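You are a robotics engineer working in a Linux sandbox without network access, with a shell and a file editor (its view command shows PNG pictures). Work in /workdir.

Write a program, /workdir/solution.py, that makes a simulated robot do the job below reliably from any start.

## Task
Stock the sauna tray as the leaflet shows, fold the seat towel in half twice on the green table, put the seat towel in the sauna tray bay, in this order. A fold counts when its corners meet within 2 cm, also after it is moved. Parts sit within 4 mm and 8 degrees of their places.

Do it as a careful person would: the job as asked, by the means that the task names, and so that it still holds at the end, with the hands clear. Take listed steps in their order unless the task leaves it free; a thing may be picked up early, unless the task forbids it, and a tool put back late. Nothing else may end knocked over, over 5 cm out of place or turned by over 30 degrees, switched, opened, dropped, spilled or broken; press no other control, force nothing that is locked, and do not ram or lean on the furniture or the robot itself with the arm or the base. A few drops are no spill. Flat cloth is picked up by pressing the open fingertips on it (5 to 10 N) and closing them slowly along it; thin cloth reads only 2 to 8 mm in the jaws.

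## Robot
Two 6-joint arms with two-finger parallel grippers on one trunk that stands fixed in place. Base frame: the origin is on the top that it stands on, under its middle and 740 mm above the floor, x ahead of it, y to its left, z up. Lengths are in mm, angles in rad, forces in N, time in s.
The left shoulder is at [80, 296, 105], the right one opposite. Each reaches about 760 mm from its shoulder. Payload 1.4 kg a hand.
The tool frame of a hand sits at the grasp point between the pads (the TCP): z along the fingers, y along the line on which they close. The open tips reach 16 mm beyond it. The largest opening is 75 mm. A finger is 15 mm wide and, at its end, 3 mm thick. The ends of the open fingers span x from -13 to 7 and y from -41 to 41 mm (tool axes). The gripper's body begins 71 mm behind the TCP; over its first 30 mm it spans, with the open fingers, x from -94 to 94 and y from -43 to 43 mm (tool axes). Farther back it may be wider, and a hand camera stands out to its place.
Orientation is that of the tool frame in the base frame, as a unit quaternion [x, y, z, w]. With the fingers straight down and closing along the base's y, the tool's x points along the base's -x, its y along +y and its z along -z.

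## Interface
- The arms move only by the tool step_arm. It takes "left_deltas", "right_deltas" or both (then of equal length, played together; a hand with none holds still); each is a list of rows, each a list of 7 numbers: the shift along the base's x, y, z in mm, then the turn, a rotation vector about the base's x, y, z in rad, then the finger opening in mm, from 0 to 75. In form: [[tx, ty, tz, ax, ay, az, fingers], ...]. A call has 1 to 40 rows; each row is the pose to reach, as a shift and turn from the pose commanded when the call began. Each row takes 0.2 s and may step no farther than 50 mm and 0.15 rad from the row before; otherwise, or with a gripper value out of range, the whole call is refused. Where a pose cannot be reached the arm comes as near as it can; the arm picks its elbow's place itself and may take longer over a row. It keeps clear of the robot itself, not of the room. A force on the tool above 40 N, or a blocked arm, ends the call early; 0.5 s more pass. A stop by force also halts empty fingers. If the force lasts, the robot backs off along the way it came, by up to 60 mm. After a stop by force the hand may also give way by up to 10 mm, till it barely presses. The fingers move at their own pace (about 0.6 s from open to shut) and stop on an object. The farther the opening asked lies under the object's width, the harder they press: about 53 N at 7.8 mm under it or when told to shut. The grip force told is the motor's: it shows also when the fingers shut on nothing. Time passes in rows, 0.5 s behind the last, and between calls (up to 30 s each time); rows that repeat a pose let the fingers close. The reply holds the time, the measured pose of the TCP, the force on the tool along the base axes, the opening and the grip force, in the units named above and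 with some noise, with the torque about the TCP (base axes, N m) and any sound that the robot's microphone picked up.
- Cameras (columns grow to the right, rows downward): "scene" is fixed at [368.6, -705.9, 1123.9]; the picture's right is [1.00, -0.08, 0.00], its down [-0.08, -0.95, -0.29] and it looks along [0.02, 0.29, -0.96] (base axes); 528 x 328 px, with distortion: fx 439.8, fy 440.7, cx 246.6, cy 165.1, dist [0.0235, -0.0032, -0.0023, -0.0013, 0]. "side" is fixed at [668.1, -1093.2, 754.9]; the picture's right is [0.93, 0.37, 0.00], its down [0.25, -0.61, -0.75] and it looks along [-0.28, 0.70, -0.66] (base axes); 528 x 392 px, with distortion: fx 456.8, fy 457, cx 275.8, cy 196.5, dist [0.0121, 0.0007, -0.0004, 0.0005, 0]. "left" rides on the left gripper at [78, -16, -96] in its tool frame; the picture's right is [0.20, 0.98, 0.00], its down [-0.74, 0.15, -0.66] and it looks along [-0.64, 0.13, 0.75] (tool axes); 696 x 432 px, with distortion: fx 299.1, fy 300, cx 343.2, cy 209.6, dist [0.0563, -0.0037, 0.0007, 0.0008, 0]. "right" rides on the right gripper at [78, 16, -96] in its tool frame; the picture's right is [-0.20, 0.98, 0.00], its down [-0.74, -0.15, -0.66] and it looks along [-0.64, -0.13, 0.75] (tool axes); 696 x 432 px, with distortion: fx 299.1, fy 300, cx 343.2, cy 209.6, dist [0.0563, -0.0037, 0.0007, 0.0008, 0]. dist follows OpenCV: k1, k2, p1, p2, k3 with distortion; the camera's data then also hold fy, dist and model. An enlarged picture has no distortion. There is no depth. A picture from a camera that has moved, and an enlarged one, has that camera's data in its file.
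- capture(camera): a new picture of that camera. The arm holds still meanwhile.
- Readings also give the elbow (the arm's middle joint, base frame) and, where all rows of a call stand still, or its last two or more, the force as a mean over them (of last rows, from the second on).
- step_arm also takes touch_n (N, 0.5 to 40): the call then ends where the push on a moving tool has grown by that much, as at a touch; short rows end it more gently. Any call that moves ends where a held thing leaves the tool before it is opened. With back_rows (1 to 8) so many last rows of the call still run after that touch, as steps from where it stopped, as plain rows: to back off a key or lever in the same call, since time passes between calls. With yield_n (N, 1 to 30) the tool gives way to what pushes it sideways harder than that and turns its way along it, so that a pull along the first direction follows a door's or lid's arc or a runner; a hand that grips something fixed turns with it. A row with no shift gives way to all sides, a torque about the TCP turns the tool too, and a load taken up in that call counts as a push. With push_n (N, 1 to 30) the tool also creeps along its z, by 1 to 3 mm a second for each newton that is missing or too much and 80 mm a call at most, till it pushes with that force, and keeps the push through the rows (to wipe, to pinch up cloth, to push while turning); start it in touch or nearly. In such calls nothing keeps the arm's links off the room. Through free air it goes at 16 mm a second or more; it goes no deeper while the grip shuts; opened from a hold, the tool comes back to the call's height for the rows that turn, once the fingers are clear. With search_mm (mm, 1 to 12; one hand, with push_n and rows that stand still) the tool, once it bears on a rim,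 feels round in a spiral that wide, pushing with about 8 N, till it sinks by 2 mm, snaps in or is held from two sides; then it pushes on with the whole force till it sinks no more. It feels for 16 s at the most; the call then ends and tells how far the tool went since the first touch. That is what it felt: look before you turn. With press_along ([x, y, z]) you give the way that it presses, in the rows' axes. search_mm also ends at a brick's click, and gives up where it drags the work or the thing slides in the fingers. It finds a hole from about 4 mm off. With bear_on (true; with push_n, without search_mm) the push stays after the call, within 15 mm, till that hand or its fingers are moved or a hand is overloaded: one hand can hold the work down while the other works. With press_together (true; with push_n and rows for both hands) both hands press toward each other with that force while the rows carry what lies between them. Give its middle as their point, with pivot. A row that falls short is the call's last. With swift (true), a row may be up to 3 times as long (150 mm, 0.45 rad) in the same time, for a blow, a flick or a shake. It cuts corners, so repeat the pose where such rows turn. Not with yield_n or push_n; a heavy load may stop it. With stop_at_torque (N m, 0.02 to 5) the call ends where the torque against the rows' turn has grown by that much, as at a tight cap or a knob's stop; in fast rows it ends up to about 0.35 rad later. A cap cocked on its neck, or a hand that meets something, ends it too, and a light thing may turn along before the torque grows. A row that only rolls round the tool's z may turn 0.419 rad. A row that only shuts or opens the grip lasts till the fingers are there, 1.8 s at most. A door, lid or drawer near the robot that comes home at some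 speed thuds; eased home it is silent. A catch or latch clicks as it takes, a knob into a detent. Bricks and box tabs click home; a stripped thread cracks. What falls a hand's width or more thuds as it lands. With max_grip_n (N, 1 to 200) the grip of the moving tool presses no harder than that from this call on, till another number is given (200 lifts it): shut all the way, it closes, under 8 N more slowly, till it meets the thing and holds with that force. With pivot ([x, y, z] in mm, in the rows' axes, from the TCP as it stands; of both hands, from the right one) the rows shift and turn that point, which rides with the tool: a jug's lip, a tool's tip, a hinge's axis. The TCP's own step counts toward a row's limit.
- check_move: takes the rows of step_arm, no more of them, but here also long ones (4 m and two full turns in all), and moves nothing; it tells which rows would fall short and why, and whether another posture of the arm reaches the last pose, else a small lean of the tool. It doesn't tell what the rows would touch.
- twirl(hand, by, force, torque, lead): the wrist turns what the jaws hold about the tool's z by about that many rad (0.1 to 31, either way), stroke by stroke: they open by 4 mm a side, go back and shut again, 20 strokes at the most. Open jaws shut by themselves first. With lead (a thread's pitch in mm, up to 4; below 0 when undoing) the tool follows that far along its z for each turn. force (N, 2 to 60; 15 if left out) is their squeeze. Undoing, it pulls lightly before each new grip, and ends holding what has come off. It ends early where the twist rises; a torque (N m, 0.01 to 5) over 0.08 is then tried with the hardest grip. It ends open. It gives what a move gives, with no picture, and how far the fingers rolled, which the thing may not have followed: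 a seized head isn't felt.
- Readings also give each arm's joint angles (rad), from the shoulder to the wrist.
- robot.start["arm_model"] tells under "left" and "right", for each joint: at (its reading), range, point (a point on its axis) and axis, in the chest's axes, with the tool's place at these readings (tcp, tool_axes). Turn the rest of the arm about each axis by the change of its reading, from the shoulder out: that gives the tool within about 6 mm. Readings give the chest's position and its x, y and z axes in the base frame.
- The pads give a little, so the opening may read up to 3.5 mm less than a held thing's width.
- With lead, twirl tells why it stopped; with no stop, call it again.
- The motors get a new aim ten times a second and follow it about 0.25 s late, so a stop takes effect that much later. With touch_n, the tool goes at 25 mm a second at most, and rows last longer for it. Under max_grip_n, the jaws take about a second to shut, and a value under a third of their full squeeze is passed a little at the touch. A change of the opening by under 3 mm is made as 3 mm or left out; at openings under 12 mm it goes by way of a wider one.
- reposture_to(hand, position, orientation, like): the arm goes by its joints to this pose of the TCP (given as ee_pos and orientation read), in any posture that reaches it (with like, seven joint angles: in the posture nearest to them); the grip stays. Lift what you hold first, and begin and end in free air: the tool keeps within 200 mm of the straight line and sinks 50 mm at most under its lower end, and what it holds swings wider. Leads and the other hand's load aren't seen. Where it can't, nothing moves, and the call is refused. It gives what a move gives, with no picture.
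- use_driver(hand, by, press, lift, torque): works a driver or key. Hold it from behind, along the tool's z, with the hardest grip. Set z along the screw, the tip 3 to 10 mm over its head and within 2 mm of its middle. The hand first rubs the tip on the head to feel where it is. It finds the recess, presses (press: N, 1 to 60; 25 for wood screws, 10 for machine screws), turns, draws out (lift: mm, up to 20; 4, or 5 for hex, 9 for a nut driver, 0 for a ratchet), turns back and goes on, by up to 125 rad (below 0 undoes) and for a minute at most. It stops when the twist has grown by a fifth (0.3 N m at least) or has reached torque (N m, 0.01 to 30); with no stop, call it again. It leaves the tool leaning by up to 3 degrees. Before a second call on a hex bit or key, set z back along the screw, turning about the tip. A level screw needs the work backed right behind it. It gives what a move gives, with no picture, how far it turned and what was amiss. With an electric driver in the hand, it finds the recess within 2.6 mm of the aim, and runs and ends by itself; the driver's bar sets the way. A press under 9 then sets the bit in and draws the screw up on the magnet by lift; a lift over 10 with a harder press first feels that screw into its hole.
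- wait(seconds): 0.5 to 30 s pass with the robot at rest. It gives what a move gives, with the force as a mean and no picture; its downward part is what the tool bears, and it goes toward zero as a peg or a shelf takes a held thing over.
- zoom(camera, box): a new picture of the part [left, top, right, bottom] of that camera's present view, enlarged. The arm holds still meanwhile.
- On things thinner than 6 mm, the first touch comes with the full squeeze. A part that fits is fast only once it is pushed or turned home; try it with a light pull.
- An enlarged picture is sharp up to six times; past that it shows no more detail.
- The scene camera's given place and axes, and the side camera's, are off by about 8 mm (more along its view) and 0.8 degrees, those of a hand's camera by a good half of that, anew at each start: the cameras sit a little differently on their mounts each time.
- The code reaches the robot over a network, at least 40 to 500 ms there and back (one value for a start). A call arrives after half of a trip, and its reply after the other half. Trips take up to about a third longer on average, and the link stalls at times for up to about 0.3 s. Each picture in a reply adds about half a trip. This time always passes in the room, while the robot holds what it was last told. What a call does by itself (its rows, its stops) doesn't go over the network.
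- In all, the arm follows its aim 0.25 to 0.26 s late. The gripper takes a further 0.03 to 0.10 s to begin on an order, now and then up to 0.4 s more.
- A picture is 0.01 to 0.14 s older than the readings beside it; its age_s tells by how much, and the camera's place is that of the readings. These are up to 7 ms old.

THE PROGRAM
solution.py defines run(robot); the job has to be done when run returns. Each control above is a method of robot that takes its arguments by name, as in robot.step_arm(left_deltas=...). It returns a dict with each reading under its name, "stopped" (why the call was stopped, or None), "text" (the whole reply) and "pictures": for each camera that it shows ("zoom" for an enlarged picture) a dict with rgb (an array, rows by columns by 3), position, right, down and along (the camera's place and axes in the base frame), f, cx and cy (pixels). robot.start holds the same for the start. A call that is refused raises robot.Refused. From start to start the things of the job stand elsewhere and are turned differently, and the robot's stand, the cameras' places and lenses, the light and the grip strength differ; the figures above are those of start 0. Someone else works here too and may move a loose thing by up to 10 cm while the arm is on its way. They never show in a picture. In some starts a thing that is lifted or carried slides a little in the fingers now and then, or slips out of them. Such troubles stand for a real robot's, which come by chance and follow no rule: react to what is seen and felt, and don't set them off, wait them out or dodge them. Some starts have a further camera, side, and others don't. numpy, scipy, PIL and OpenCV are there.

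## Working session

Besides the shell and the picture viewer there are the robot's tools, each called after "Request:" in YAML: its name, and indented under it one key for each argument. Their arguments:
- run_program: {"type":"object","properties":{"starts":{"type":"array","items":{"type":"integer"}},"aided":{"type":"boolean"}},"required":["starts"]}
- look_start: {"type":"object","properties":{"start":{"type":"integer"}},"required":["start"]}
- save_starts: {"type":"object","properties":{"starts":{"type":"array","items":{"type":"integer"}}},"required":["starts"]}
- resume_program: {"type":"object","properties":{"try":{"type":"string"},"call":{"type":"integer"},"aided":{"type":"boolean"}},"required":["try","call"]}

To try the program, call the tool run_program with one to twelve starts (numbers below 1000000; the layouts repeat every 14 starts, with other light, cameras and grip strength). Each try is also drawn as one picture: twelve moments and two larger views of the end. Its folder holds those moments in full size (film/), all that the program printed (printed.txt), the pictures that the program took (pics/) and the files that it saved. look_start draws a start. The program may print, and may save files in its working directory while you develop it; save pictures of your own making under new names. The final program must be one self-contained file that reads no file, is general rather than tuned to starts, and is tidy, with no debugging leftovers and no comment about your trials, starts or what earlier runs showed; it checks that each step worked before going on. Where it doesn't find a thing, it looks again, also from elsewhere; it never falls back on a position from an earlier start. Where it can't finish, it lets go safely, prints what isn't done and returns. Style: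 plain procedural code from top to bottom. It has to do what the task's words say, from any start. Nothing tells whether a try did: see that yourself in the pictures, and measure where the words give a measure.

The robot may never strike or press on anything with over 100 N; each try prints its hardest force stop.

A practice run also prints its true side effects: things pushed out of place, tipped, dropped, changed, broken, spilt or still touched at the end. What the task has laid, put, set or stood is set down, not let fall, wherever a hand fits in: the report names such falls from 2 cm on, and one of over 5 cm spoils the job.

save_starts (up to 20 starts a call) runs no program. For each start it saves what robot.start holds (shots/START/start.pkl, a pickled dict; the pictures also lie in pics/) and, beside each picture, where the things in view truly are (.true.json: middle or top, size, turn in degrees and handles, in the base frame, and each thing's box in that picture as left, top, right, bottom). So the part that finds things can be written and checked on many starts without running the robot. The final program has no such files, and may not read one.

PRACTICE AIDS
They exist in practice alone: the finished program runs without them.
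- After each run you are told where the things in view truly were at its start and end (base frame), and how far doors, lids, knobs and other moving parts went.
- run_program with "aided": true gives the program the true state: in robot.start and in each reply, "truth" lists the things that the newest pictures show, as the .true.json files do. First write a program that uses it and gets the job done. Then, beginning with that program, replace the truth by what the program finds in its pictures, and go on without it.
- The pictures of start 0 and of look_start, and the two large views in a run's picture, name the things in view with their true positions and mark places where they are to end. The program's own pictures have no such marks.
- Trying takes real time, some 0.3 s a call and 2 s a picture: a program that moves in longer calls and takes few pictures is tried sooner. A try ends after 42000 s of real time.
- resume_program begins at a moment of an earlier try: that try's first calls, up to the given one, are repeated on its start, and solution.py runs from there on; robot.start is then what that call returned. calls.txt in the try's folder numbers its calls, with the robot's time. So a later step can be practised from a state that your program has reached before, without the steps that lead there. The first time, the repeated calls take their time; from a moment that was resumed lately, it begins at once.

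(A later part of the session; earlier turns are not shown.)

View /workdir/tmp/m.png

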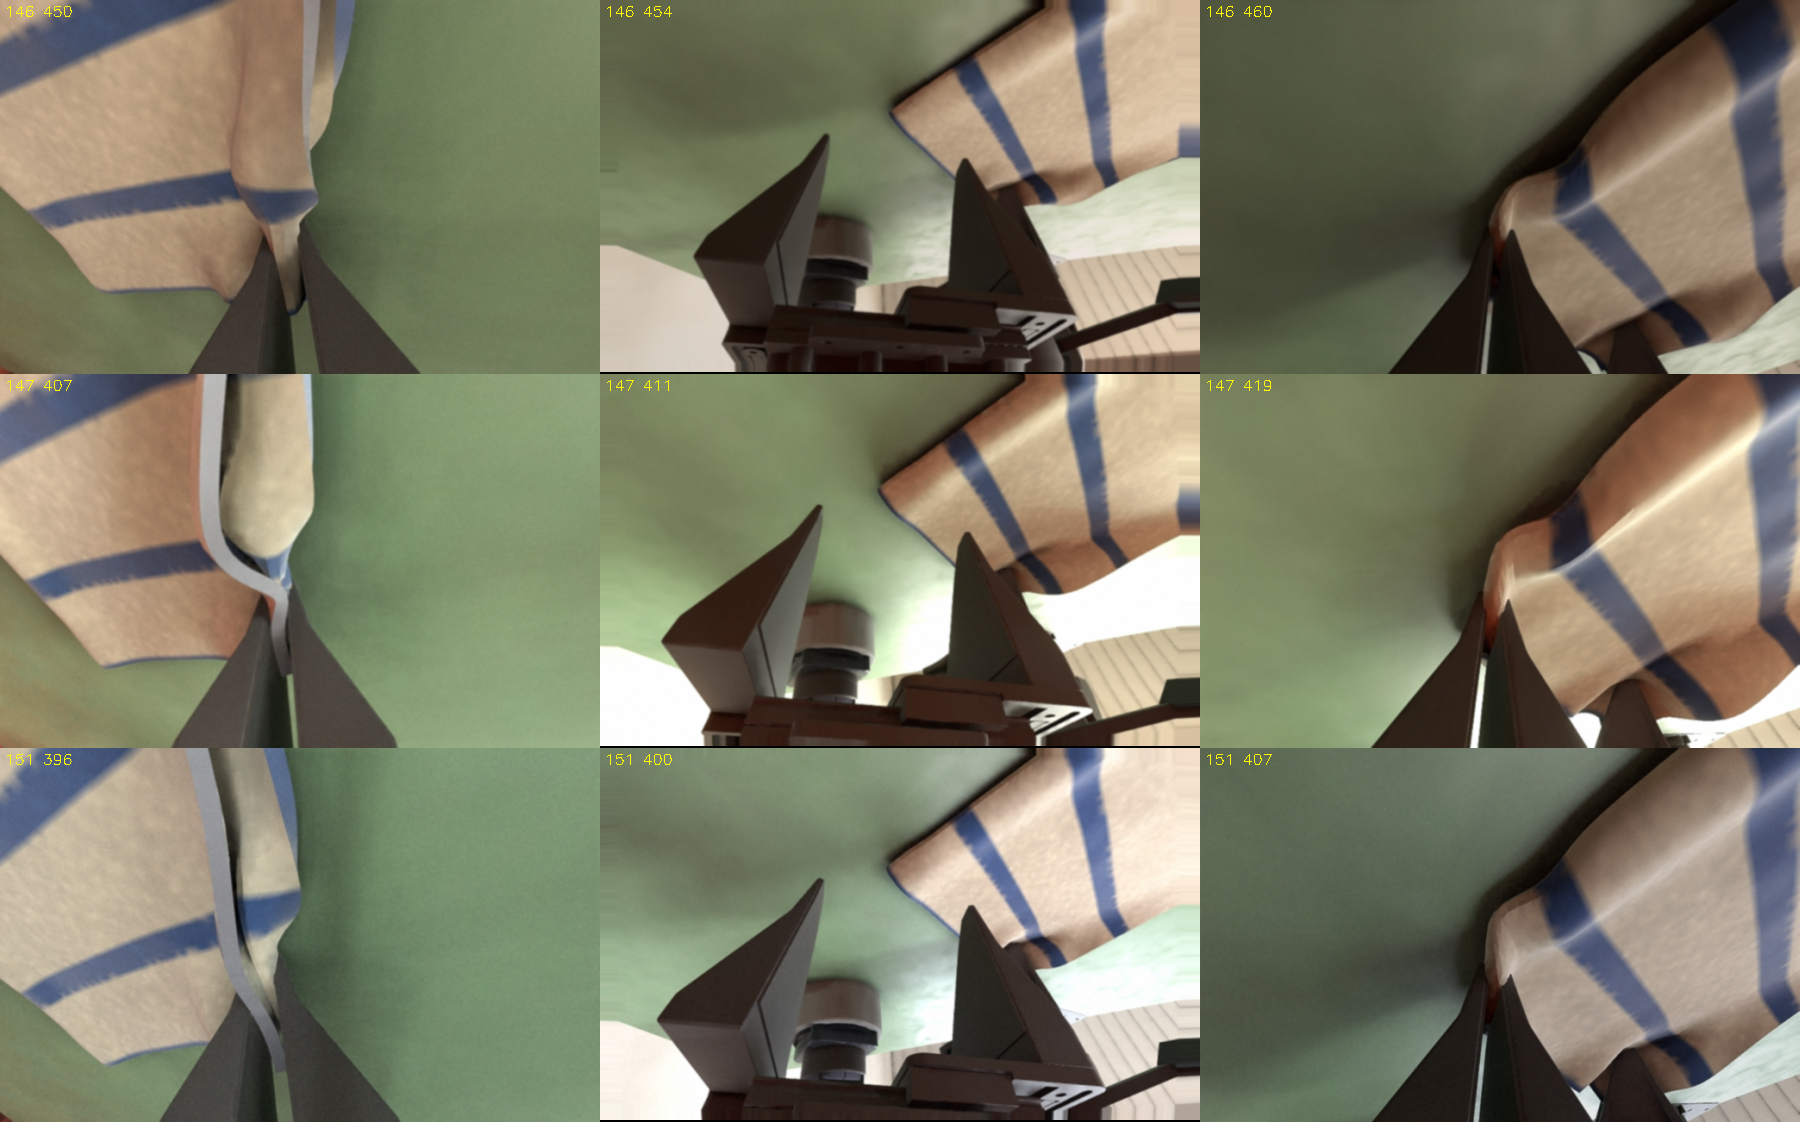

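```bash
cd /workdir && wc -l dev/src/*.py && cat dev/src/99_run.py dev/src/80_stocking.py
```

```text
   127 dev/src/10_geometry.py
    28 dev/src/15_body.py
   142 dev/src/20_things.py
   237 dev/src/30_vision.py
   155 dev/src/40_arms.py
   168 dev/src/50_planning.py
   380 dev/src/60_survey.py
   178 dev/src/70_grasps.py
   358 dev/src/80_stocking.py
   299 dev/src/90_cloth.py
   183 dev/src/92_spreading.py
   152 dev/src/95_folding.py
    54 dev/src/99_run.py
  2461 total


# ---------------------------------------------------------------- the job

def prepare(job):
    """Clear the scene camera's view, find everything, and learn the right arm's errors."""
    for hand in SIDE:
        find_mount(job, hand)
    if tool_now(job, "right")[1, 3] > -450:
        rise(job, "right")
    follow(job, {"right": np.array([joints_now(job, "right"), PARKED["right"]])})
    survey(job)
    shift_world(job, calibrate(job) @ inv(job.tray))


def finish_towel(job):
    """Fold the towel and lay it in the bay, going on from however it lies."""
    free_hands(job)
    stow(job, fold_towel(job))


def persist(job, step, tries):
    """Do a step, and begin it again when it goes wrong."""
    for _ in range(tries - 1):
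        try:
            return step(job)
        except Trouble as trouble:
            print(f"Trying again: {trouble}.")
    step(job)


def give_up(job, trouble):
    """Put down what the hands hold, take them out of the way, and tell what is left to do."""
    with suppress(Trouble):
        if job.load:
            lower(job, "right", shift(0, 0, -load_pose(job)[2, 3] - 30) @ tool_now(job, "right"))
            let_go(job, job.load.width + PICK_PLAY)
        free_hands(job)
    undone = [f"the {name} is not stocked" for name in PARTS if name not in job.stocked]
    undone += ["the towel is not folded twice"] * (job.folds < 2) + ["the towel is not laid in the bay"]
    print(f"Stopped because {trouble}. Not done: {'; '.join(undone)}.")


def run(robot):
    job = begin(robot)
    try:
        persist(job, prepare, 3)
        for name in PARTS:
            stock(job, name)
        persist(job, prepare_desk, 3)
        persist(job, finish_towel, 10)
        print("The tray is stocked, and the folded towel lies in its bay.")
    except Trouble as trouble:
        give_up(job, trouble)


# ---------------------------------------------------------------- stocking the tray

GRIP_FORCE = 55
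POCKET_DEPTH = TRAY_SIZE[2] - TRAY_FLOOR


def share_in_sight(view, thing, pose):
    return in_sight(view, project(view, apply(pose, thing.skin[:, :3]))).mean()


def sight(job, view, name):
    """A loose part's pose in a view, or None if it is not where it was. In deep shade its outline has to do."""
    part, pose = PARTS[name], job.poses[name]
    view = hide_parts(job, view, pose)
    doubt = resting_doubt(part, pose, 4, 0.1) + doubt_about(pose, view.pose, 1, 0.003)
    outlined, _, share = fit_edges(view, part, pose, pose, doubt, 7)
    by_outline = SimpleNamespace(pose=outlined, share=share, colour=colour_scores(view, part, outlined[None])[0])
    found = max(by_outline, locate(view, part, pose, doubt), key=merit)
    return found.pose if found.share > 0.62 or (merit(found) > 0.7 and found.colour > 0.15) else None


def park(job, hand):
    if abs(joints_now(job, hand) - PARKED[hand]).max() > 0.05:
        travel(job, hand, PARKED[hand])


def face(job, hand, point, near, far):
    """Take a hand's camera to a nearby view of the point, as much from above as can be."""
    outward = (point - arm_foot(hand)) * [1, 1, 0]
    point = point + unit(outward) * max(95 - norm(outward), 0)
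    postures = viewpoints(job, hand, point, near, far, point + 40 * grid([-1, 1], [-1, 1], [-1, 1]) if norm(outward) < 220 else None)
    slant = true_links(job, hand, postures)[3][:, 2, 2]
    effort = abs(postures - joints_now(job, hand)).sum(1) + abs(postures[:, 4:] - [np.pi / 2, 0]).sum(1) + 3 * slant
    effort += job.rng.uniform(0, 0.6, len(effort))
    travel(job, hand, postures[effort.argmin()])


def forget(job, name):
    job.hints.append(middle_of(PARTS[name], job.poses.pop(name)))


def check_parts(job, camera):
    """Forget the places of loose parts that should be in the camera's view and are not."""
    view = look(job, camera)
    for name, pose in list(job.poses.items()):
        close = norm(pose[:3, 3] - view.pose[:3, 3]) < 1.8 * view.pose[2, 3]
        if name not in job.stocked and close and share_in_sight(hide_parts(job, view, pose), PARTS[name], pose) > 0.7:
            found = sight(job, view if camera in SIDE else look(job, camera, around(PARTS[name], pose, 30)), name)
            if found is None:
                forget(job, name)
            elif camera in SIDE:
                job.poses[name] = found


def check_tray(job):
    """Look whether the tray, with what stands in it, has been moved."""
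    park(job, "right")
    tray = find_tray(job)
    if norm(around(TRAY, tray, 0) - around(TRAY, job.tray, 0), axis=1).max() > 12:
        job.tray, change = level(tray), level(tray) @ inv(job.tray)
        job.poses.update({name: change @ job.poses[name] for name in job.stocked})


def search(job, name):
    """Check tray and parts with the scene camera, and look for what is missing, also from the hand."""
    check_tray(job)
    check_parts(job, "scene")
    if len(job.poses) < len(PARTS):
        find_parts(job, "scene")
    tour = ((0, 280), (-0.4, 500), (-0.7, 300), (0.7, 300), (0.2, 480), (1.6, 300), (-0.9, 450), (0.9, 480))
    points = 2 * job.hints[-4:] + [arm_foot("right") * [1, 1, 0] + reach * turn(2, bearing)[:3, 0] for bearing, reach in tour]
    job.hints = []
    for point in points:
        if len(job.poses) < len(PARTS):
            face(job, "right", point, 260, 360)
            find_parts(job, "right")
    if name not in job.poses:
        check_pocket(job, name)
    if name not in job.poses:
        raise Trouble(f"the {name} is not to be seen")


def look_over(job, name):
    """Check the loose parts from above the named one, and look anew for those that are not in their places."""
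    if len(job.poses) < len(PARTS):
        search(job, name)
    for _ in range(3):
        face(job, "right", middle_of(PARTS[name], job.poses[name]), 230, 300)
        known = len(job.poses)
        check_parts(job, "right")
        if len(job.poses) < known:
            find_parts(job, "right")
        if len(job.poses) >= known and name in job.poses:
            return
        search(job, name)


def load_pose(job):
    return tool_now(job, "right") @ job.load.held


def tool_for(job, pose):
    """The tool's pose that gives the held part this pose."""
    return pose @ inv(job.load.held)


def slid(job):
    """How much lower the held part is thought to hang than when it was taken."""
    return max((tool_now(job, "right") @ (job.load.taken - job.load.held))[2, 3], 0)


def agreement(view, part, pose, doubt, reach):
    """How well the view's edges and colours bear out that the part is close to this pose."""
    pose, _, share = fit_edges(view, part, pose, pose, doubt, reach)
    return share + colour_scores(view, part, pose[None])[0] + edge_scores(view, outline(view, part, pose), pose[None], 1)[0]


def see_load(job):
    """Note how far the held part has slid down in the fingers, if it clearly has."""
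    part, tool, pose = PARTS[job.load.name], tool_now(job, "right"), load_pose(job)
    view = hide_parts(job, look(job, "right"), pose)
    view.scale = view.lens[0, 0] / 130
    downward = [-tool[2, :3], job.load.down] if -tool[2, :3] @ job.load.down < 0.95 else [-tool[2, :3]]
    slides, scores = [length * down * [1, 0, 1] for down in downward for length in range(0, 57, 4)], []
    for slide in slides:
        pose = tool @ shift(*slide) @ job.load.held
        score = agreement(view, part, pose, doubt_about(pose, tool, 1, 0.005), 3)
        scores.append(score - 0.2 * (norm(slide) > 5) - 0.08 * (norm(slide) > 0))
    job.load.held, job.load.down = shift(*slides[np.argmax(scores)]) @ job.load.held, downward[0]


def lower(job, hand, *goals, step=3.5):
    """Go gently through these poses till the hand meets something. Tells whether it did."""
    return play(job, paced({hand: straight(job, hand, *goals)}, step), touch_n=7) is not None


def lift(job, height, step=12):
    follow(job, {"right": straight(job, "right", raised(tool_now(job, "right"), height))}, step)


def take(job, plan):
    """Grasp a part and lift it. A posture in which that fails is barred for the next plans."""
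    name, part, opening = plan.name, PARTS[plan.name], min(plan.width + PICK_PLAY, 75)
    job.poses[name] = plan.pick @ inv(plan.grasp)
    job.barred.append(joints_for(job, "right", plan.pick))
    travel(job, "right", joints_for(job, "right", backed_off(plan.pick, 55)), opening)
    pose = sight(job, look(job, "right"), name)
    if pose is None or norm(around(part, pose, 0) - around(part, job.poses[name], 0), axis=1).max() > 14:
        forget(job, name)
        raise Trouble(f"the {name} is no longer where it was")
    follow(job, {"right": straight(job, "right", backed_off(pose @ plan.grasp, 40))}, 15)
    follow(job, {"right": straight(job, "right", pose @ plan.grasp)}, 10)
    settle(job, "right", pose @ plan.grasp, 1.5, 2)
    if norm((tool_now(job, "right") - pose @ plan.grasp)[:3, 3]) > 7:
        let_go(job, opening)
        raise Trouble(f"the hand did not get down to the {name}")
    set_fingers(job, "right", [0] * 3, max_grip_n=GRIP_FORCE)
    tool = tool_now(job, "right")
    held = shift(0, -middle_of(part, inv(tool) @ pose)[1], 0) @ inv(tool) @ pose
    job.load = SimpleNamespace(name=name, width=plan.width, held=held, taken=held, down=-tool[2, :3])
    if not holding(job):
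        let_go(job, opening)
        raise Trouble(f"the fingers missed the {name}")
    del job.poses[name], job.barred[-1]
    lift(job, 38)
    see_load(job)


def let_go(job, opening):
    """Open the fingers and draw them back till they are clear, or as far as there is room."""
    job.load = None
    set_fingers(job, "right", [min(opening, 75)] * 2)
    lengths = np.arange(0, 121, 5)
    path = joints_for(job, "right", backed_off(tool_now(job, "right"), lengths))
    room = clearance(job, "right", path, gap(job, "right"), solids_but(job))
    usable = np.cumprod((joint_room(path) > -0.02) & ((lengths <= 55) | (room > 2)))
    gain = np.minimum(room, 18) + np.minimum(lengths, 55) - 0.03 * lengths
    follow(job, {"right": path[:max(2, np.where(usable, gain, -np.inf).argmax() + 1)]}, 12)


def carry(job, goal):
    """Bring the held part over a pose, high enough to allow for its sliding down on the way, and look at it there."""
    part = PARTS[job.load.name]
    points = apply(job.load.held, np.vstack([part.skin[::7, :3], part.pieces[0][::19]]))
    height, lean = grid([58, 46, 34, 22, 14], [0, 0.15, 0.3]).T
    tool = tool_for(job, goal)
    outward = shift(*tool[:3, 3]) @ turn(2, heading(tool[:3, 3] - arm_foot("right")))
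    postures = joints_for(job, "right", shift(0, 0, height) @ outward @ turn(1, -lean) @ inv(outward) @ tool)
    room = clearance(job, "right", postures, job.load.width, solids_but(job), np.c_[points, np.full(len(points), 2)])
    best = (np.minimum(room, 16) + 0.2 * height - 10 * lean).argmax()
    points = np.vstack([points, points - tool[2, :3] * np.clip(room[best] - 12, 0, 25)])
    travel(job, "right", postures[best], load=np.c_[points, np.full(len(points), 2)])
    see_load(job)


def set_down(job, rest):
    """Put the held part on the table."""
    carry(job, rest)
    lower(job, "right", *tool_for(job, shift(0, 0, [20, -15 - slid(job)]) @ rest), step=4)
    job.poses[job.load.name] = flattened(job, job.load.name, load_pose(job))
    let_go(job, job.load.width + PICK_PLAY)


def see_tray(job):
    """The tray's pose as the hand's camera sees it, past any part that it holds."""
    view = hide_parts(job, look(job, "right"))
    for piece in PARTS[job.load.name].pieces if job.load else []:
        hide(view, apply(load_pose(job), piece))
    doubt = doubt_about(job.tray, view.pose, 1.5, 0.005) + resting_doubt(TRAY, job.tray, 1.5, 0.008)
    tray, _, share = fit_edges(view, TRAY, job.tray, job.tray, doubt, 7)
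    if share < 0.3 and in_sight(view, project(view, apply(tray, TRAY.edges[:, :3]))).sum() > 80:
        raise Trouble("the tray is no longer where it was")
    return tray


def tipped(part, side, stages):
    """Poses of a part over its seat as it leans towards a corner.

    A stage gives the share of the lean, how far the corner is inside the walls, and how far under the rim.
    """
    lean = np.cross([0, 0, 1], side * (0.2 if part.round else np.minimum(4.5 / part.size, 0.17)))
    corner = side * part.size / 2
    poses = [to_pose([*corner - inset * side + [0, 0, POCKET_DEPTH - sunk], *share * lean]) for share, inset, sunk in stages]
    return poses @ shift(*-corner)


def roomiest_sides(job, seated):
    """The corners towards which the held part can lean over its pocket, those with the most room first."""
    part = PARTS[job.load.name]
    sides = rings([(1, 0)], 8) if part.round else grid([-1, 1], [-1, 1], [0])
    tools = tool_for(job, seated @ [tipped(part, side, [(1, 4, -6), (1, -4, 4)]) for side in sides])
    top = apply(job.load.held, part.pieces[0][part.pieces[0][:, 2] > 40])
    room = clearance(job, "right", joints_for(job, "right", tools), job.load.width, solids_but(job), np.c_[top, 0 * top[:, 0]]).min(1)
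    return sides[np.argsort(-room)][:(room > min(room.max() - 1, 6)).sum()]


def tip_in(job, seat, side):
    """Dip the held part into its pocket by a corner, draw it against the walls, right it and lower it.

    Gives how deep it went in, or 0 if it strayed from the pocket.
    """
    part, seated, doubtful = PARTS[job.load.name], job.tray @ seat, slid(job)
    high, low, dipped = tipped(part, side, [(1, 4.5, -11), (1, 4.5, -5), (1, 4.5, 13 + doubtful)])
    if not lower(job, "right", tool_for(job, seated @ high), step=5):
        seated = see_tray(job) @ seat
        lower(job, "right", *tool_for(job, seated @ [low, dipped]), step=3)
    beyond = POCKET_DEPTH - apply(inv(seated) @ load_pose(job), side[None] * part.size / 2)[0, 2] - 3.5
    felt = beyond if beyond < 4 else min(beyond, doubtful)
    job.load.held = inv(tool_now(job, "right")) @ shift(0, 0, felt) @ load_pose(job)
    stages = [(1, 1, 3), (1, -3, 3), (1, -6, 3.5), *np.linspace((0.8, -6, 4), (0, -6, 6), 6), (0, -4, 7), (0, -2, 7), (0, -1, 7)]
    poses = tool_for(job, shift(0, 0, felt - beyond) @ seated @ tipped(part, side, stages))
    play(job, {"right": reachable(job, "right", poses)}, touch_n=22)
    for drop, step in ((7, 2), (32, 3.5), (14, 3.5)):
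        lower(job, "right", shift(0, 0, -drop) @ tool_now(job, "right"), step=step)
        *aside, height = (inv(seated) @ load_pose(job))[:3, 3]
        if norm(aside) > 9 or not 4 < height < POCKET_DEPTH - 5:
            break
    return (POCKET_DEPTH - height) * (norm(aside) < 9)


def seat_merits(job, name, tray):
    """How well the hand's camera shows the part standing in its pocket of a tray with this pose, and standing on the rim."""
    part, pose, merits = PARTS[name], tray @ inv(job.tray) @ job.poses[name], []
    view = hide_parts(job, look(job, "right", around(part, pose, 45)), job.poses[name])
    view.floor, view.scale = TRAY_SIZE[2] + 2, view.lens[0, 0] / norm((pose - view.pose)[:3, 3])
    for height in (0, POCKET_DEPTH):
        stance = shift(0, 0, height) @ pose
        merits.append(agreement(view, part, stance, doubt_about(stance, stance, (2.5, 2.5, 1.5), 0.02), 6))
    return merits


def check_pocket(job, name):
    """Look at a part's pocket, from up to three places, and note whether the part stands in it."""
    job.poses[name], merits = pocket_pose(job, name), []
    for reach in (200, 260, 320):
        face(job, "right", middle_of(PARTS[name], job.poses[name]), reach, reach + 60)
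        merits.append(seat_merits(job, name, job.tray))
        if max(merits[-1]) < 1.0:
            merits[-1] = np.maximum(merits[-1], seat_merits(job, name, see_tray(job)))
        seated, perched = np.mean(merits, 0)
        if seated > max(1.0, perched + 0.15) or seated < 0.4:
            break
    job.stocked = [other for other in job.stocked if other != name]
    if seated > max(0.8, perched):
        job.stocked.append(name)
    else:
        del job.poses[name]


def insert(job, rest):
    """Stand the held part in its pocket."""
    name, seat = job.load.name, inv(job.tray) @ rest
    carry(job, shift(0, 0, POCKET_DEPTH) @ rest)
    for attempt in range(4):
        sides = roomiest_sides(job, job.tray @ seat)
        if tip_in(job, seat, sides[attempt % len(sides)]) > POCKET_DEPTH - 8:
            job.poses[name] = pocket_pose(job, name)
            let_go(job, job.load.width + RELEASE_PLAY)
            return check_pocket(job, name)
        lift(job, max(TRAY_SIZE[2] - load_pose(job)[2, 3], 0) + 14, 8)
    raise Trouble(f"the {name} does not go into its pocket")


def note_slip(job):
    """A bottle that slips may stay caught by its cap; anything else has fallen where the hand is."""
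    part = PARTS[job.load.name]
    if part.round and 15 < gap(job, "right") < job.load.width:
        job.load.held = job.load.held @ shift(0, 0, inv(job.load.held)[2, 3] - part.size[2] - 3)
        job.load.width, job.load.taken = gap(job, "right") + 1, job.load.held @ shift(0, 0, 8)
    else:
        job.hints.append(middle_of(part, load_pose(job)) * [1, 1, 0])
        job.load = None
        set_fingers(job, "right", [gap(job, "right") + 8])


def recover(job, name):
    """After trouble, get the hand clear, put down what it holds, and look at everything again."""
    over_pocket = job.load and norm((load_pose(job) - pocket_pose(job, job.load.name))[:2, 3]) < 60
    if job.load and not holding(job):
        note_slip(job)
    for height in (40, 20):
        higher = joints_for(job, "right", raised(tool_now(job, "right"), height))
        if tool_now(job, "right")[2, 3] < 140 and joint_room(higher) > 0:
            play(job, paced({"right": np.array([joints_now(job, "right"), higher])}, 10))
    if job.load:
        plan = plan_move(job, job.load.name, [part_solid(job.load.name, pocket_pose(job, job.load.name))], job.load.held)
        if not np.isfinite(plan.score):
            raise Trouble(f"there is no place to put down the {job.load.name}")
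        set_down(job, plan.rest)
    elif over_pocket:
        check_pocket(job, name)
    search(job, name)


def stock(job, name):
    """Get a part into its pocket, by way of other moves if need be."""
    troubles, troubled = [], False
    for _ in range(18):
        try:
            if troubled:
                recover(job, name)
            if name not in job.stocked:
                look_over(job, name)
            if name not in job.stocked:
                plan, troubled = plan_step(job, name), False
                take(job, plan)
                (insert if plan.pocket else set_down)(job, plan.rest)
        except Trouble as trouble:
            troubles.append(str(trouble))
            if troubles.count(str(trouble)) > 3:
                raise
            print(f"Trying again: {trouble}.")
            troubled = True
        if name in job.stocked:
            return
    raise Trouble(f"the {name} could not be stocked")
```

```bash
cd /workdir && cat dev/src/95_folding.py dev/xlib.py
```

```text
# ---------------------------------------------------------------- folding the towel

MIRROR_X, MIRROR_Y = np.diag([-1.0, 1, 1, 1]), np.diag([1.0, -1, 1, 1])
PACKET = TOWEL_SIDES / 2
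# Round the second fold, the inner layer gains twice this on the outer one; the first fold shares that out to both its ends.
GAIN = 6.0


def take_edge(job, corners, yaws):
    """Pinch a corner with each hand in turn, at headings that are given in the edge's frame, and better the corners by the closer looks.

    Gives the edge's frame and the grips in it.
    """
    sheets = {"left": 1, "right": corners["right"].layers}
    plans = {hand: take_tip(job, hand, corners[hand], heading(edge_frame(corners)[:3, 0]) + yaw, sheets[hand]) for hand, yaw in yaws.items()}
    corners.update({hand: plan.tip for hand, plan in plans.items()})
    frame = edge_frame(corners)
    return frame, widened({hand: inv(frame) @ plan.grip for hand, plan in plans.items()}, 4)


def widened(grips, more):
    return {hand: shift(0, -SIDE[hand] * more / 2, 0) @ grip for hand, grip in grips.items()}


def move_edge(job, grips, frames, step=22):
    draw(job, {hand: frames @ grip for hand, grip in grips.items()}, step)


def sight_corners(job, frame, end, corners, layers):
    """Better the corners at an end of the frame by what each hand's own camera sees."""
    for hand in SIDE:
        corner = corners_of(towel_outline(job, [look(job, hand)], layers), frame, end)[hand]
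        if corner.square:
            corners[hand] = corner


def close_fold(job, grips, frame, end, rest):
    """Bring the edge in the fingers to a height over the frame, which lies at the towel's near end (-1) or far end (1)."""
    move_edge(job, grips, frame @ shift([-30 * end, 0], 0, [rest + 30, rest + 13]), 10)
    move_edge(job, grips, frame @ shift([0], 0, [rest]), 5)


def turning(hand, grip, share, tilt):
    """The grip turned a share of the way to facing the other hand, and tipped by tilt or more, both about the fingertips."""
    tips, tilt = grip @ shift(0, 0, TIP_LENGTH), np.maximum(tilt + np.arcsin(grip[2, 0]), 0)
    yaw = share * (SIDE[hand] * np.pi / 2 - heading(-grip[:3, 0]))
    return shift(*tips[:3, 3]) @ turn(2, yaw) @ shift(*-tips[:3, 3]) @ tips @ turn(1, -tilt) @ shift(0, 0, -TIP_LENGTH)


def first_fold(job, corners):
    """Hang the towel by its short edge, lay its lower half across the bench, and bring the edge back over it."""
    picked, grips = take_edge(job, corners, {"left": -2.5, "right": -1.4})
    grips["left"] = turning("left", grips["left"], 0, 0.2)
    start, lower = job.bench @ shift(PACKET[0], 0, 0) @ turn(2, np.pi / 2), {}
    move_edge(job, grips, picked @ shift([20, 40, 30], 0, [90, 220, 400]))
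    move_edge(job, grips, blend(picked @ shift(30, 0, 400), start @ shift(-110, -40, 400), 3)[1:], 16)
    move_edge(job, grips, start @ shift([-80, 40, 210], [-35, 0, 0], [360, 335, 190]), 16)
    sight_corners(job, start, -1, lower, 1)
    move_edge(job, grips, start @ shift([60], 0, [80]), 16)
    sight_corners(job, start, -1, lower, 1)
    if len(lower) < 2 or abs(span(lower) - TOWEL_SIDES[0]) > 22:
        raise Trouble("the towel's lower corners do not lie flat")
    grips = widened(grips, np.clip(span(lower) - span(corners), -16, 6))
    close_fold(job, grips, edge_frame(lower) @ shift(4.5, -GAIN, 0) @ turn(2, -0.02), -1, 3 * TOWEL_THICKNESS)
    let_down(job, {hand: start[:3, :3] @ [1, SIDE[hand], 0] for hand in SIDE})


def smooth_fold(job, inward, corner, station):
    """Let the upper layers slide out of the right hand's loosened fingers, which draws them taut against the left hand.

    That hand pulls them back by as much as the camera, from its station, sees them jut out over the lower corner; then it lets go.
    """
    goal = shift(*-75 * inward) @ tool_now(job, "right")
    set_fingers(job, "right", [gap(job, "right") + 2.2] * 2)
    for _ in range(3):
        if not play(job, paced({"right": within_reach(job, "right", blend(tool_now(job, "right"), goal, 8))}, 5)):
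            break
    set_fingers(job, "right", 30)
    glide(job, {"right": [shift(0, 0, 40) @ goal, station]})
    set_fingers(job, "right", 75)
    jut = (corner.point - nearby_tip(job, "right", corner, 4).point) @ inward
    draw(job, {"left": [shift(*np.clip(jut - 2, 0, 35) * inward) @ tool_now(job, "left")]}, 4)
    let_down(job, {"left": -inward})


def second_fold(job, near, far):
    """Turn the near half of the strip over onto the far half; the hands turn with the corners, to their own mirror image."""
    yaws = {"right": 2.98, "left": -2.45}
    corner = closer_look(job, "right", far["right"], heading(edge_frame(far)[:3, 0]) + np.pi - yaws["right"])
    station = tool_now(job, "right")
    picked, grips = take_edge(job, near, yaws)
    end = shift(*corner.point[:2], 0) @ turn(2, heading(corner.point - near["right"].point)) @ shift(6, span(near) / 2 + 7, 0)
    rising = {hand: shift([40, 95, 143], 0, [34, 89, 110]) @ turning(hand, grip, np.array([0.1, 0.6, 1]), np.array([0.25, 0.55, 0.6]))
              for hand, grip in grips.items()}
    draw(job, {hand: [*picked @ poses, end @ MIRROR_X @ poses[1] @ MIRROR_Y] for hand, poses in rising.items()}, 16)
    grips = {hand: MIRROR_X @ turning(hand, grip, 0, 0.38) @ MIRROR_Y for hand, grip in grips.items()}
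    grips["right"] = grips["right"] @ shift(0, 0, TIP_LENGTH) @ turn(0, -0.55) @ shift(0, 0, -TIP_LENGTH)
    move_edge(job, grips, end @ shift([-60], 0, [75]), 16)
    close_fold(job, grips, end, 1, 4.5 * TOWEL_THICKNESS)
    smooth_fold(job, end[:3, 1], corner, station)


def inspect_fold(job):
    """The near and far corners of the folded towel, if they make a rectangle of the right size."""
    for edge in towel_outlines(job, 2 * job.folds):
        near, far = corners_of(edge, job.bench, -1), corners_of(edge, job.bench, 1)
        sides = np.array([[norm(far[hand].point - near[hand].point) for hand in SIDE], [span(near), span(far)]])
        if abs(sides.T - TOWEL_SIDES / [job.folds, 2]).max() < 24:
            return near, far
    job.folds = 0
    raise Trouble("the fold is not even")


def fold_towel(job):
    """Make the folds that the towel still lacks. Gives the corner at which its own corners meet."""
    if job.folds == 0:
        first_fold(job, spread(job))
        job.folds = 1
    if job.folds == 1:
        second_fold(job, *inspect_fold(job))
        job.folds = 2
    return inspect_fold(job)[1]["right"]


def check_bay(job):
    """See that the towel covers as much of the bay as it should when folded, and leaves the walls free."""
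    view = look(job, "scene", around(TRAY, job.tray, 40))
    cloth = np.float32(view.colour[..., 1] - view.colour[..., 0] > -0.42)
    floor = grid(*np.outer(BAY_SIZE, np.linspace(-0.49, 0.49, 40)), [20]) + [*BAY_MIDDLE, 0]
    rim = edge_rectangle(*BAY_MIDDLE, TRAY_SIZE[2], *np.add(BAY_SIZE, 4), 5)[:, :3]
    covered = sample(cloth, project(view, apply(job.tray, floor))).mean()
    overhung = sample(cv2.erode(cloth, np.ones((7, 7))), project(view, apply(job.tray, rim[rim[:, 1] > -50]))).mean()
    if abs(covered - PACKET.prod() / np.prod(BAY_SIZE)) > 0.13 or overhung > 0.15:
        raise Trouble("the towel does not lie squarely in the bay")


def stow(job, corner):
    """Scoop up the corner where the folded towel's layers end, and draw it over the bay's wall to its opposite corner."""
    check_tray(job)
    plan = take_tip(job, "right", corner, heading(corner.inward) - 0.75 * np.pi, 4)
    picked = shift(*plan.tip.point[:2], 0) @ turn(2, heading(plan.tip.inward) - 0.75 * np.pi)
    place = job.tray @ shift(*BAY_MIDDLE + PACKET * [0.5, -0.5] - [14, 2], TRAY_FLOOR)
    grip = inv(picked) @ plan.grip
    move_edge(job, {"right": grip}, picked @ shift([0], -10, 30), 8)
    grip = tool_at((grip @ shift(0, 0, TIP_LENGTH))[:3, 3] * [1, 1, 0], heading(-grip[:3, 0]), 0.3) @ shift(0, 0, -TIP_LENGTH)
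    move_edge(job, {"right": grip}, np.array([picked @ shift(40, -40, 110), *place @ shift([-150, -50], [160, 48], [130, 70])]), 14)
    move_edge(job, {"right": grip}, place @ shift([0], 0, 4 * TOWEL_THICKNESS), 8)
    let_down(job, {"right": place[:3, 1]})
    park(job, "right")
    check_bay(job)


def _zoom(job,hand): look(job,hand,tool_now(job,hand)[:3,3]+grid([-55,55],[-55,55],[-25,10]))
def _aided(): return 'seat towel' in _D.truth
def _near(job,h,label):
    _zoom(job,h); t=_D.fresh.get('seat towel')
    if t:
        c=apply(inv(tool_now(job,h)),np.array(t['own_corners'])); i=np.where(norm(c,axis=1)<70)[0]
        _log(label,h,i,' | '.join(_f(x,0) for x in c[i]),'gap',gap(job,h))
def _grips(job,*a):
    if holds_cloth(job,'right'): _near(job,'right','GRIP')
_wrap('let_down',before=_grips)
_wrap('pinch',lambda r,job,p:_near(job,p.hand,'TOOK'))
def _report(job,label,frame):
    t=_D.fresh.get('seat towel')
    if not t: return
    C=np.array(t['own_corners']); c=(C-C.mean(0))@frame[:3,:3]; c[:,2]=C[:,2]; c=c[np.argsort(c[:,2])]
    if label=='fold1':
        c=c[np.argsort(c[:,0])]; _log('STACK',label,'top-bottom near',_f((c[1]-c[0])*np.sign(c[1,2]-c[0,2]),0),'far',_f((c[3]-c[2])*np.sign(c[3,2]-c[2,2]),0))
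    else: _log('STACK',label,' | '.join(_f(x,0) for x in c),'max %.0f'%norm(c[:,None,:2]-c[:,:2],axis=2).max())
def _after_inspect(r,job):
    layers=2*job.folds
    near,far=r; _log('SIDES',_f([norm(far[h].point-near[h].point) for h in SIDE]+[span(near),span(far)],0)); _report(job,'fold%d'%(layers//2),job.bench)
    if layers==4: _peek(job,at=(390,-100,0),size=130)
_wrap('inspect_fold',_after_inspect)
def _after_stow(job,*a): _peek(job,at=(540,-460,0),size=180); _report(job,'bay',job.tray)
_wrap('check_bay',before=_after_stow)
_wrap('choose_pinches',lambda r,job,e:_log('CHOSE',{p.hand:_f(p.tip.point[:2],0) for p in r}))
_wrap('nearby_tip',lambda r,*a:(_log('CLOSER'),_after_corner(r,None)))
_wrap('stretch',lambda r,job:_log('STRETCH %.0f'%(2*r)))

_persist=persist
def persist(job,step,tries): return _persist(job,step,min(tries,4))

def _auto(robot):
    """Find the try and call that this run resumes."""
    import glob,os
    for d in sorted(glob.glob('/workdir/runs/*/rec.pkl'))[::-1]:
        name=d.split('/')[-2]
        if name[:3]<'066': break
        if not any(abs(float(l.split()[1][1:])-robot.start['t'])<40 and ' '.join('%.0f'%v for v in robot.start['right_ee_pos'])[:3] in l for l in open(d[:-7]+'log.txt') if ' step ' in l): continue
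        rec=_pk.load(open(d,'rb'))
        if rec['calls'][0][0]=='old': continue
        best=min(((sum(norm(np.subtract(c[2][k],robot.start[k])) for k in ('left_ee_pos','right_ee_pos','t')),i+1) for i,c in enumerate(rec['calls']) if 'left_ee_pos' in c[2]))
        if best[0]<12:
            del rec; _print('resuming',name,best); return _resume(robot,name,best[1])
    raise SystemError('no match')

class _Cap(BaseException): pass
def _cap(*a,**k):
    if len(_D.calls)>_D.cap and not _D.capped: _D.capped=True; raise SystemError('call cap')
_D.cap=760; _D.capped=False
_wrap('towel_outlines',before=_cap)
```

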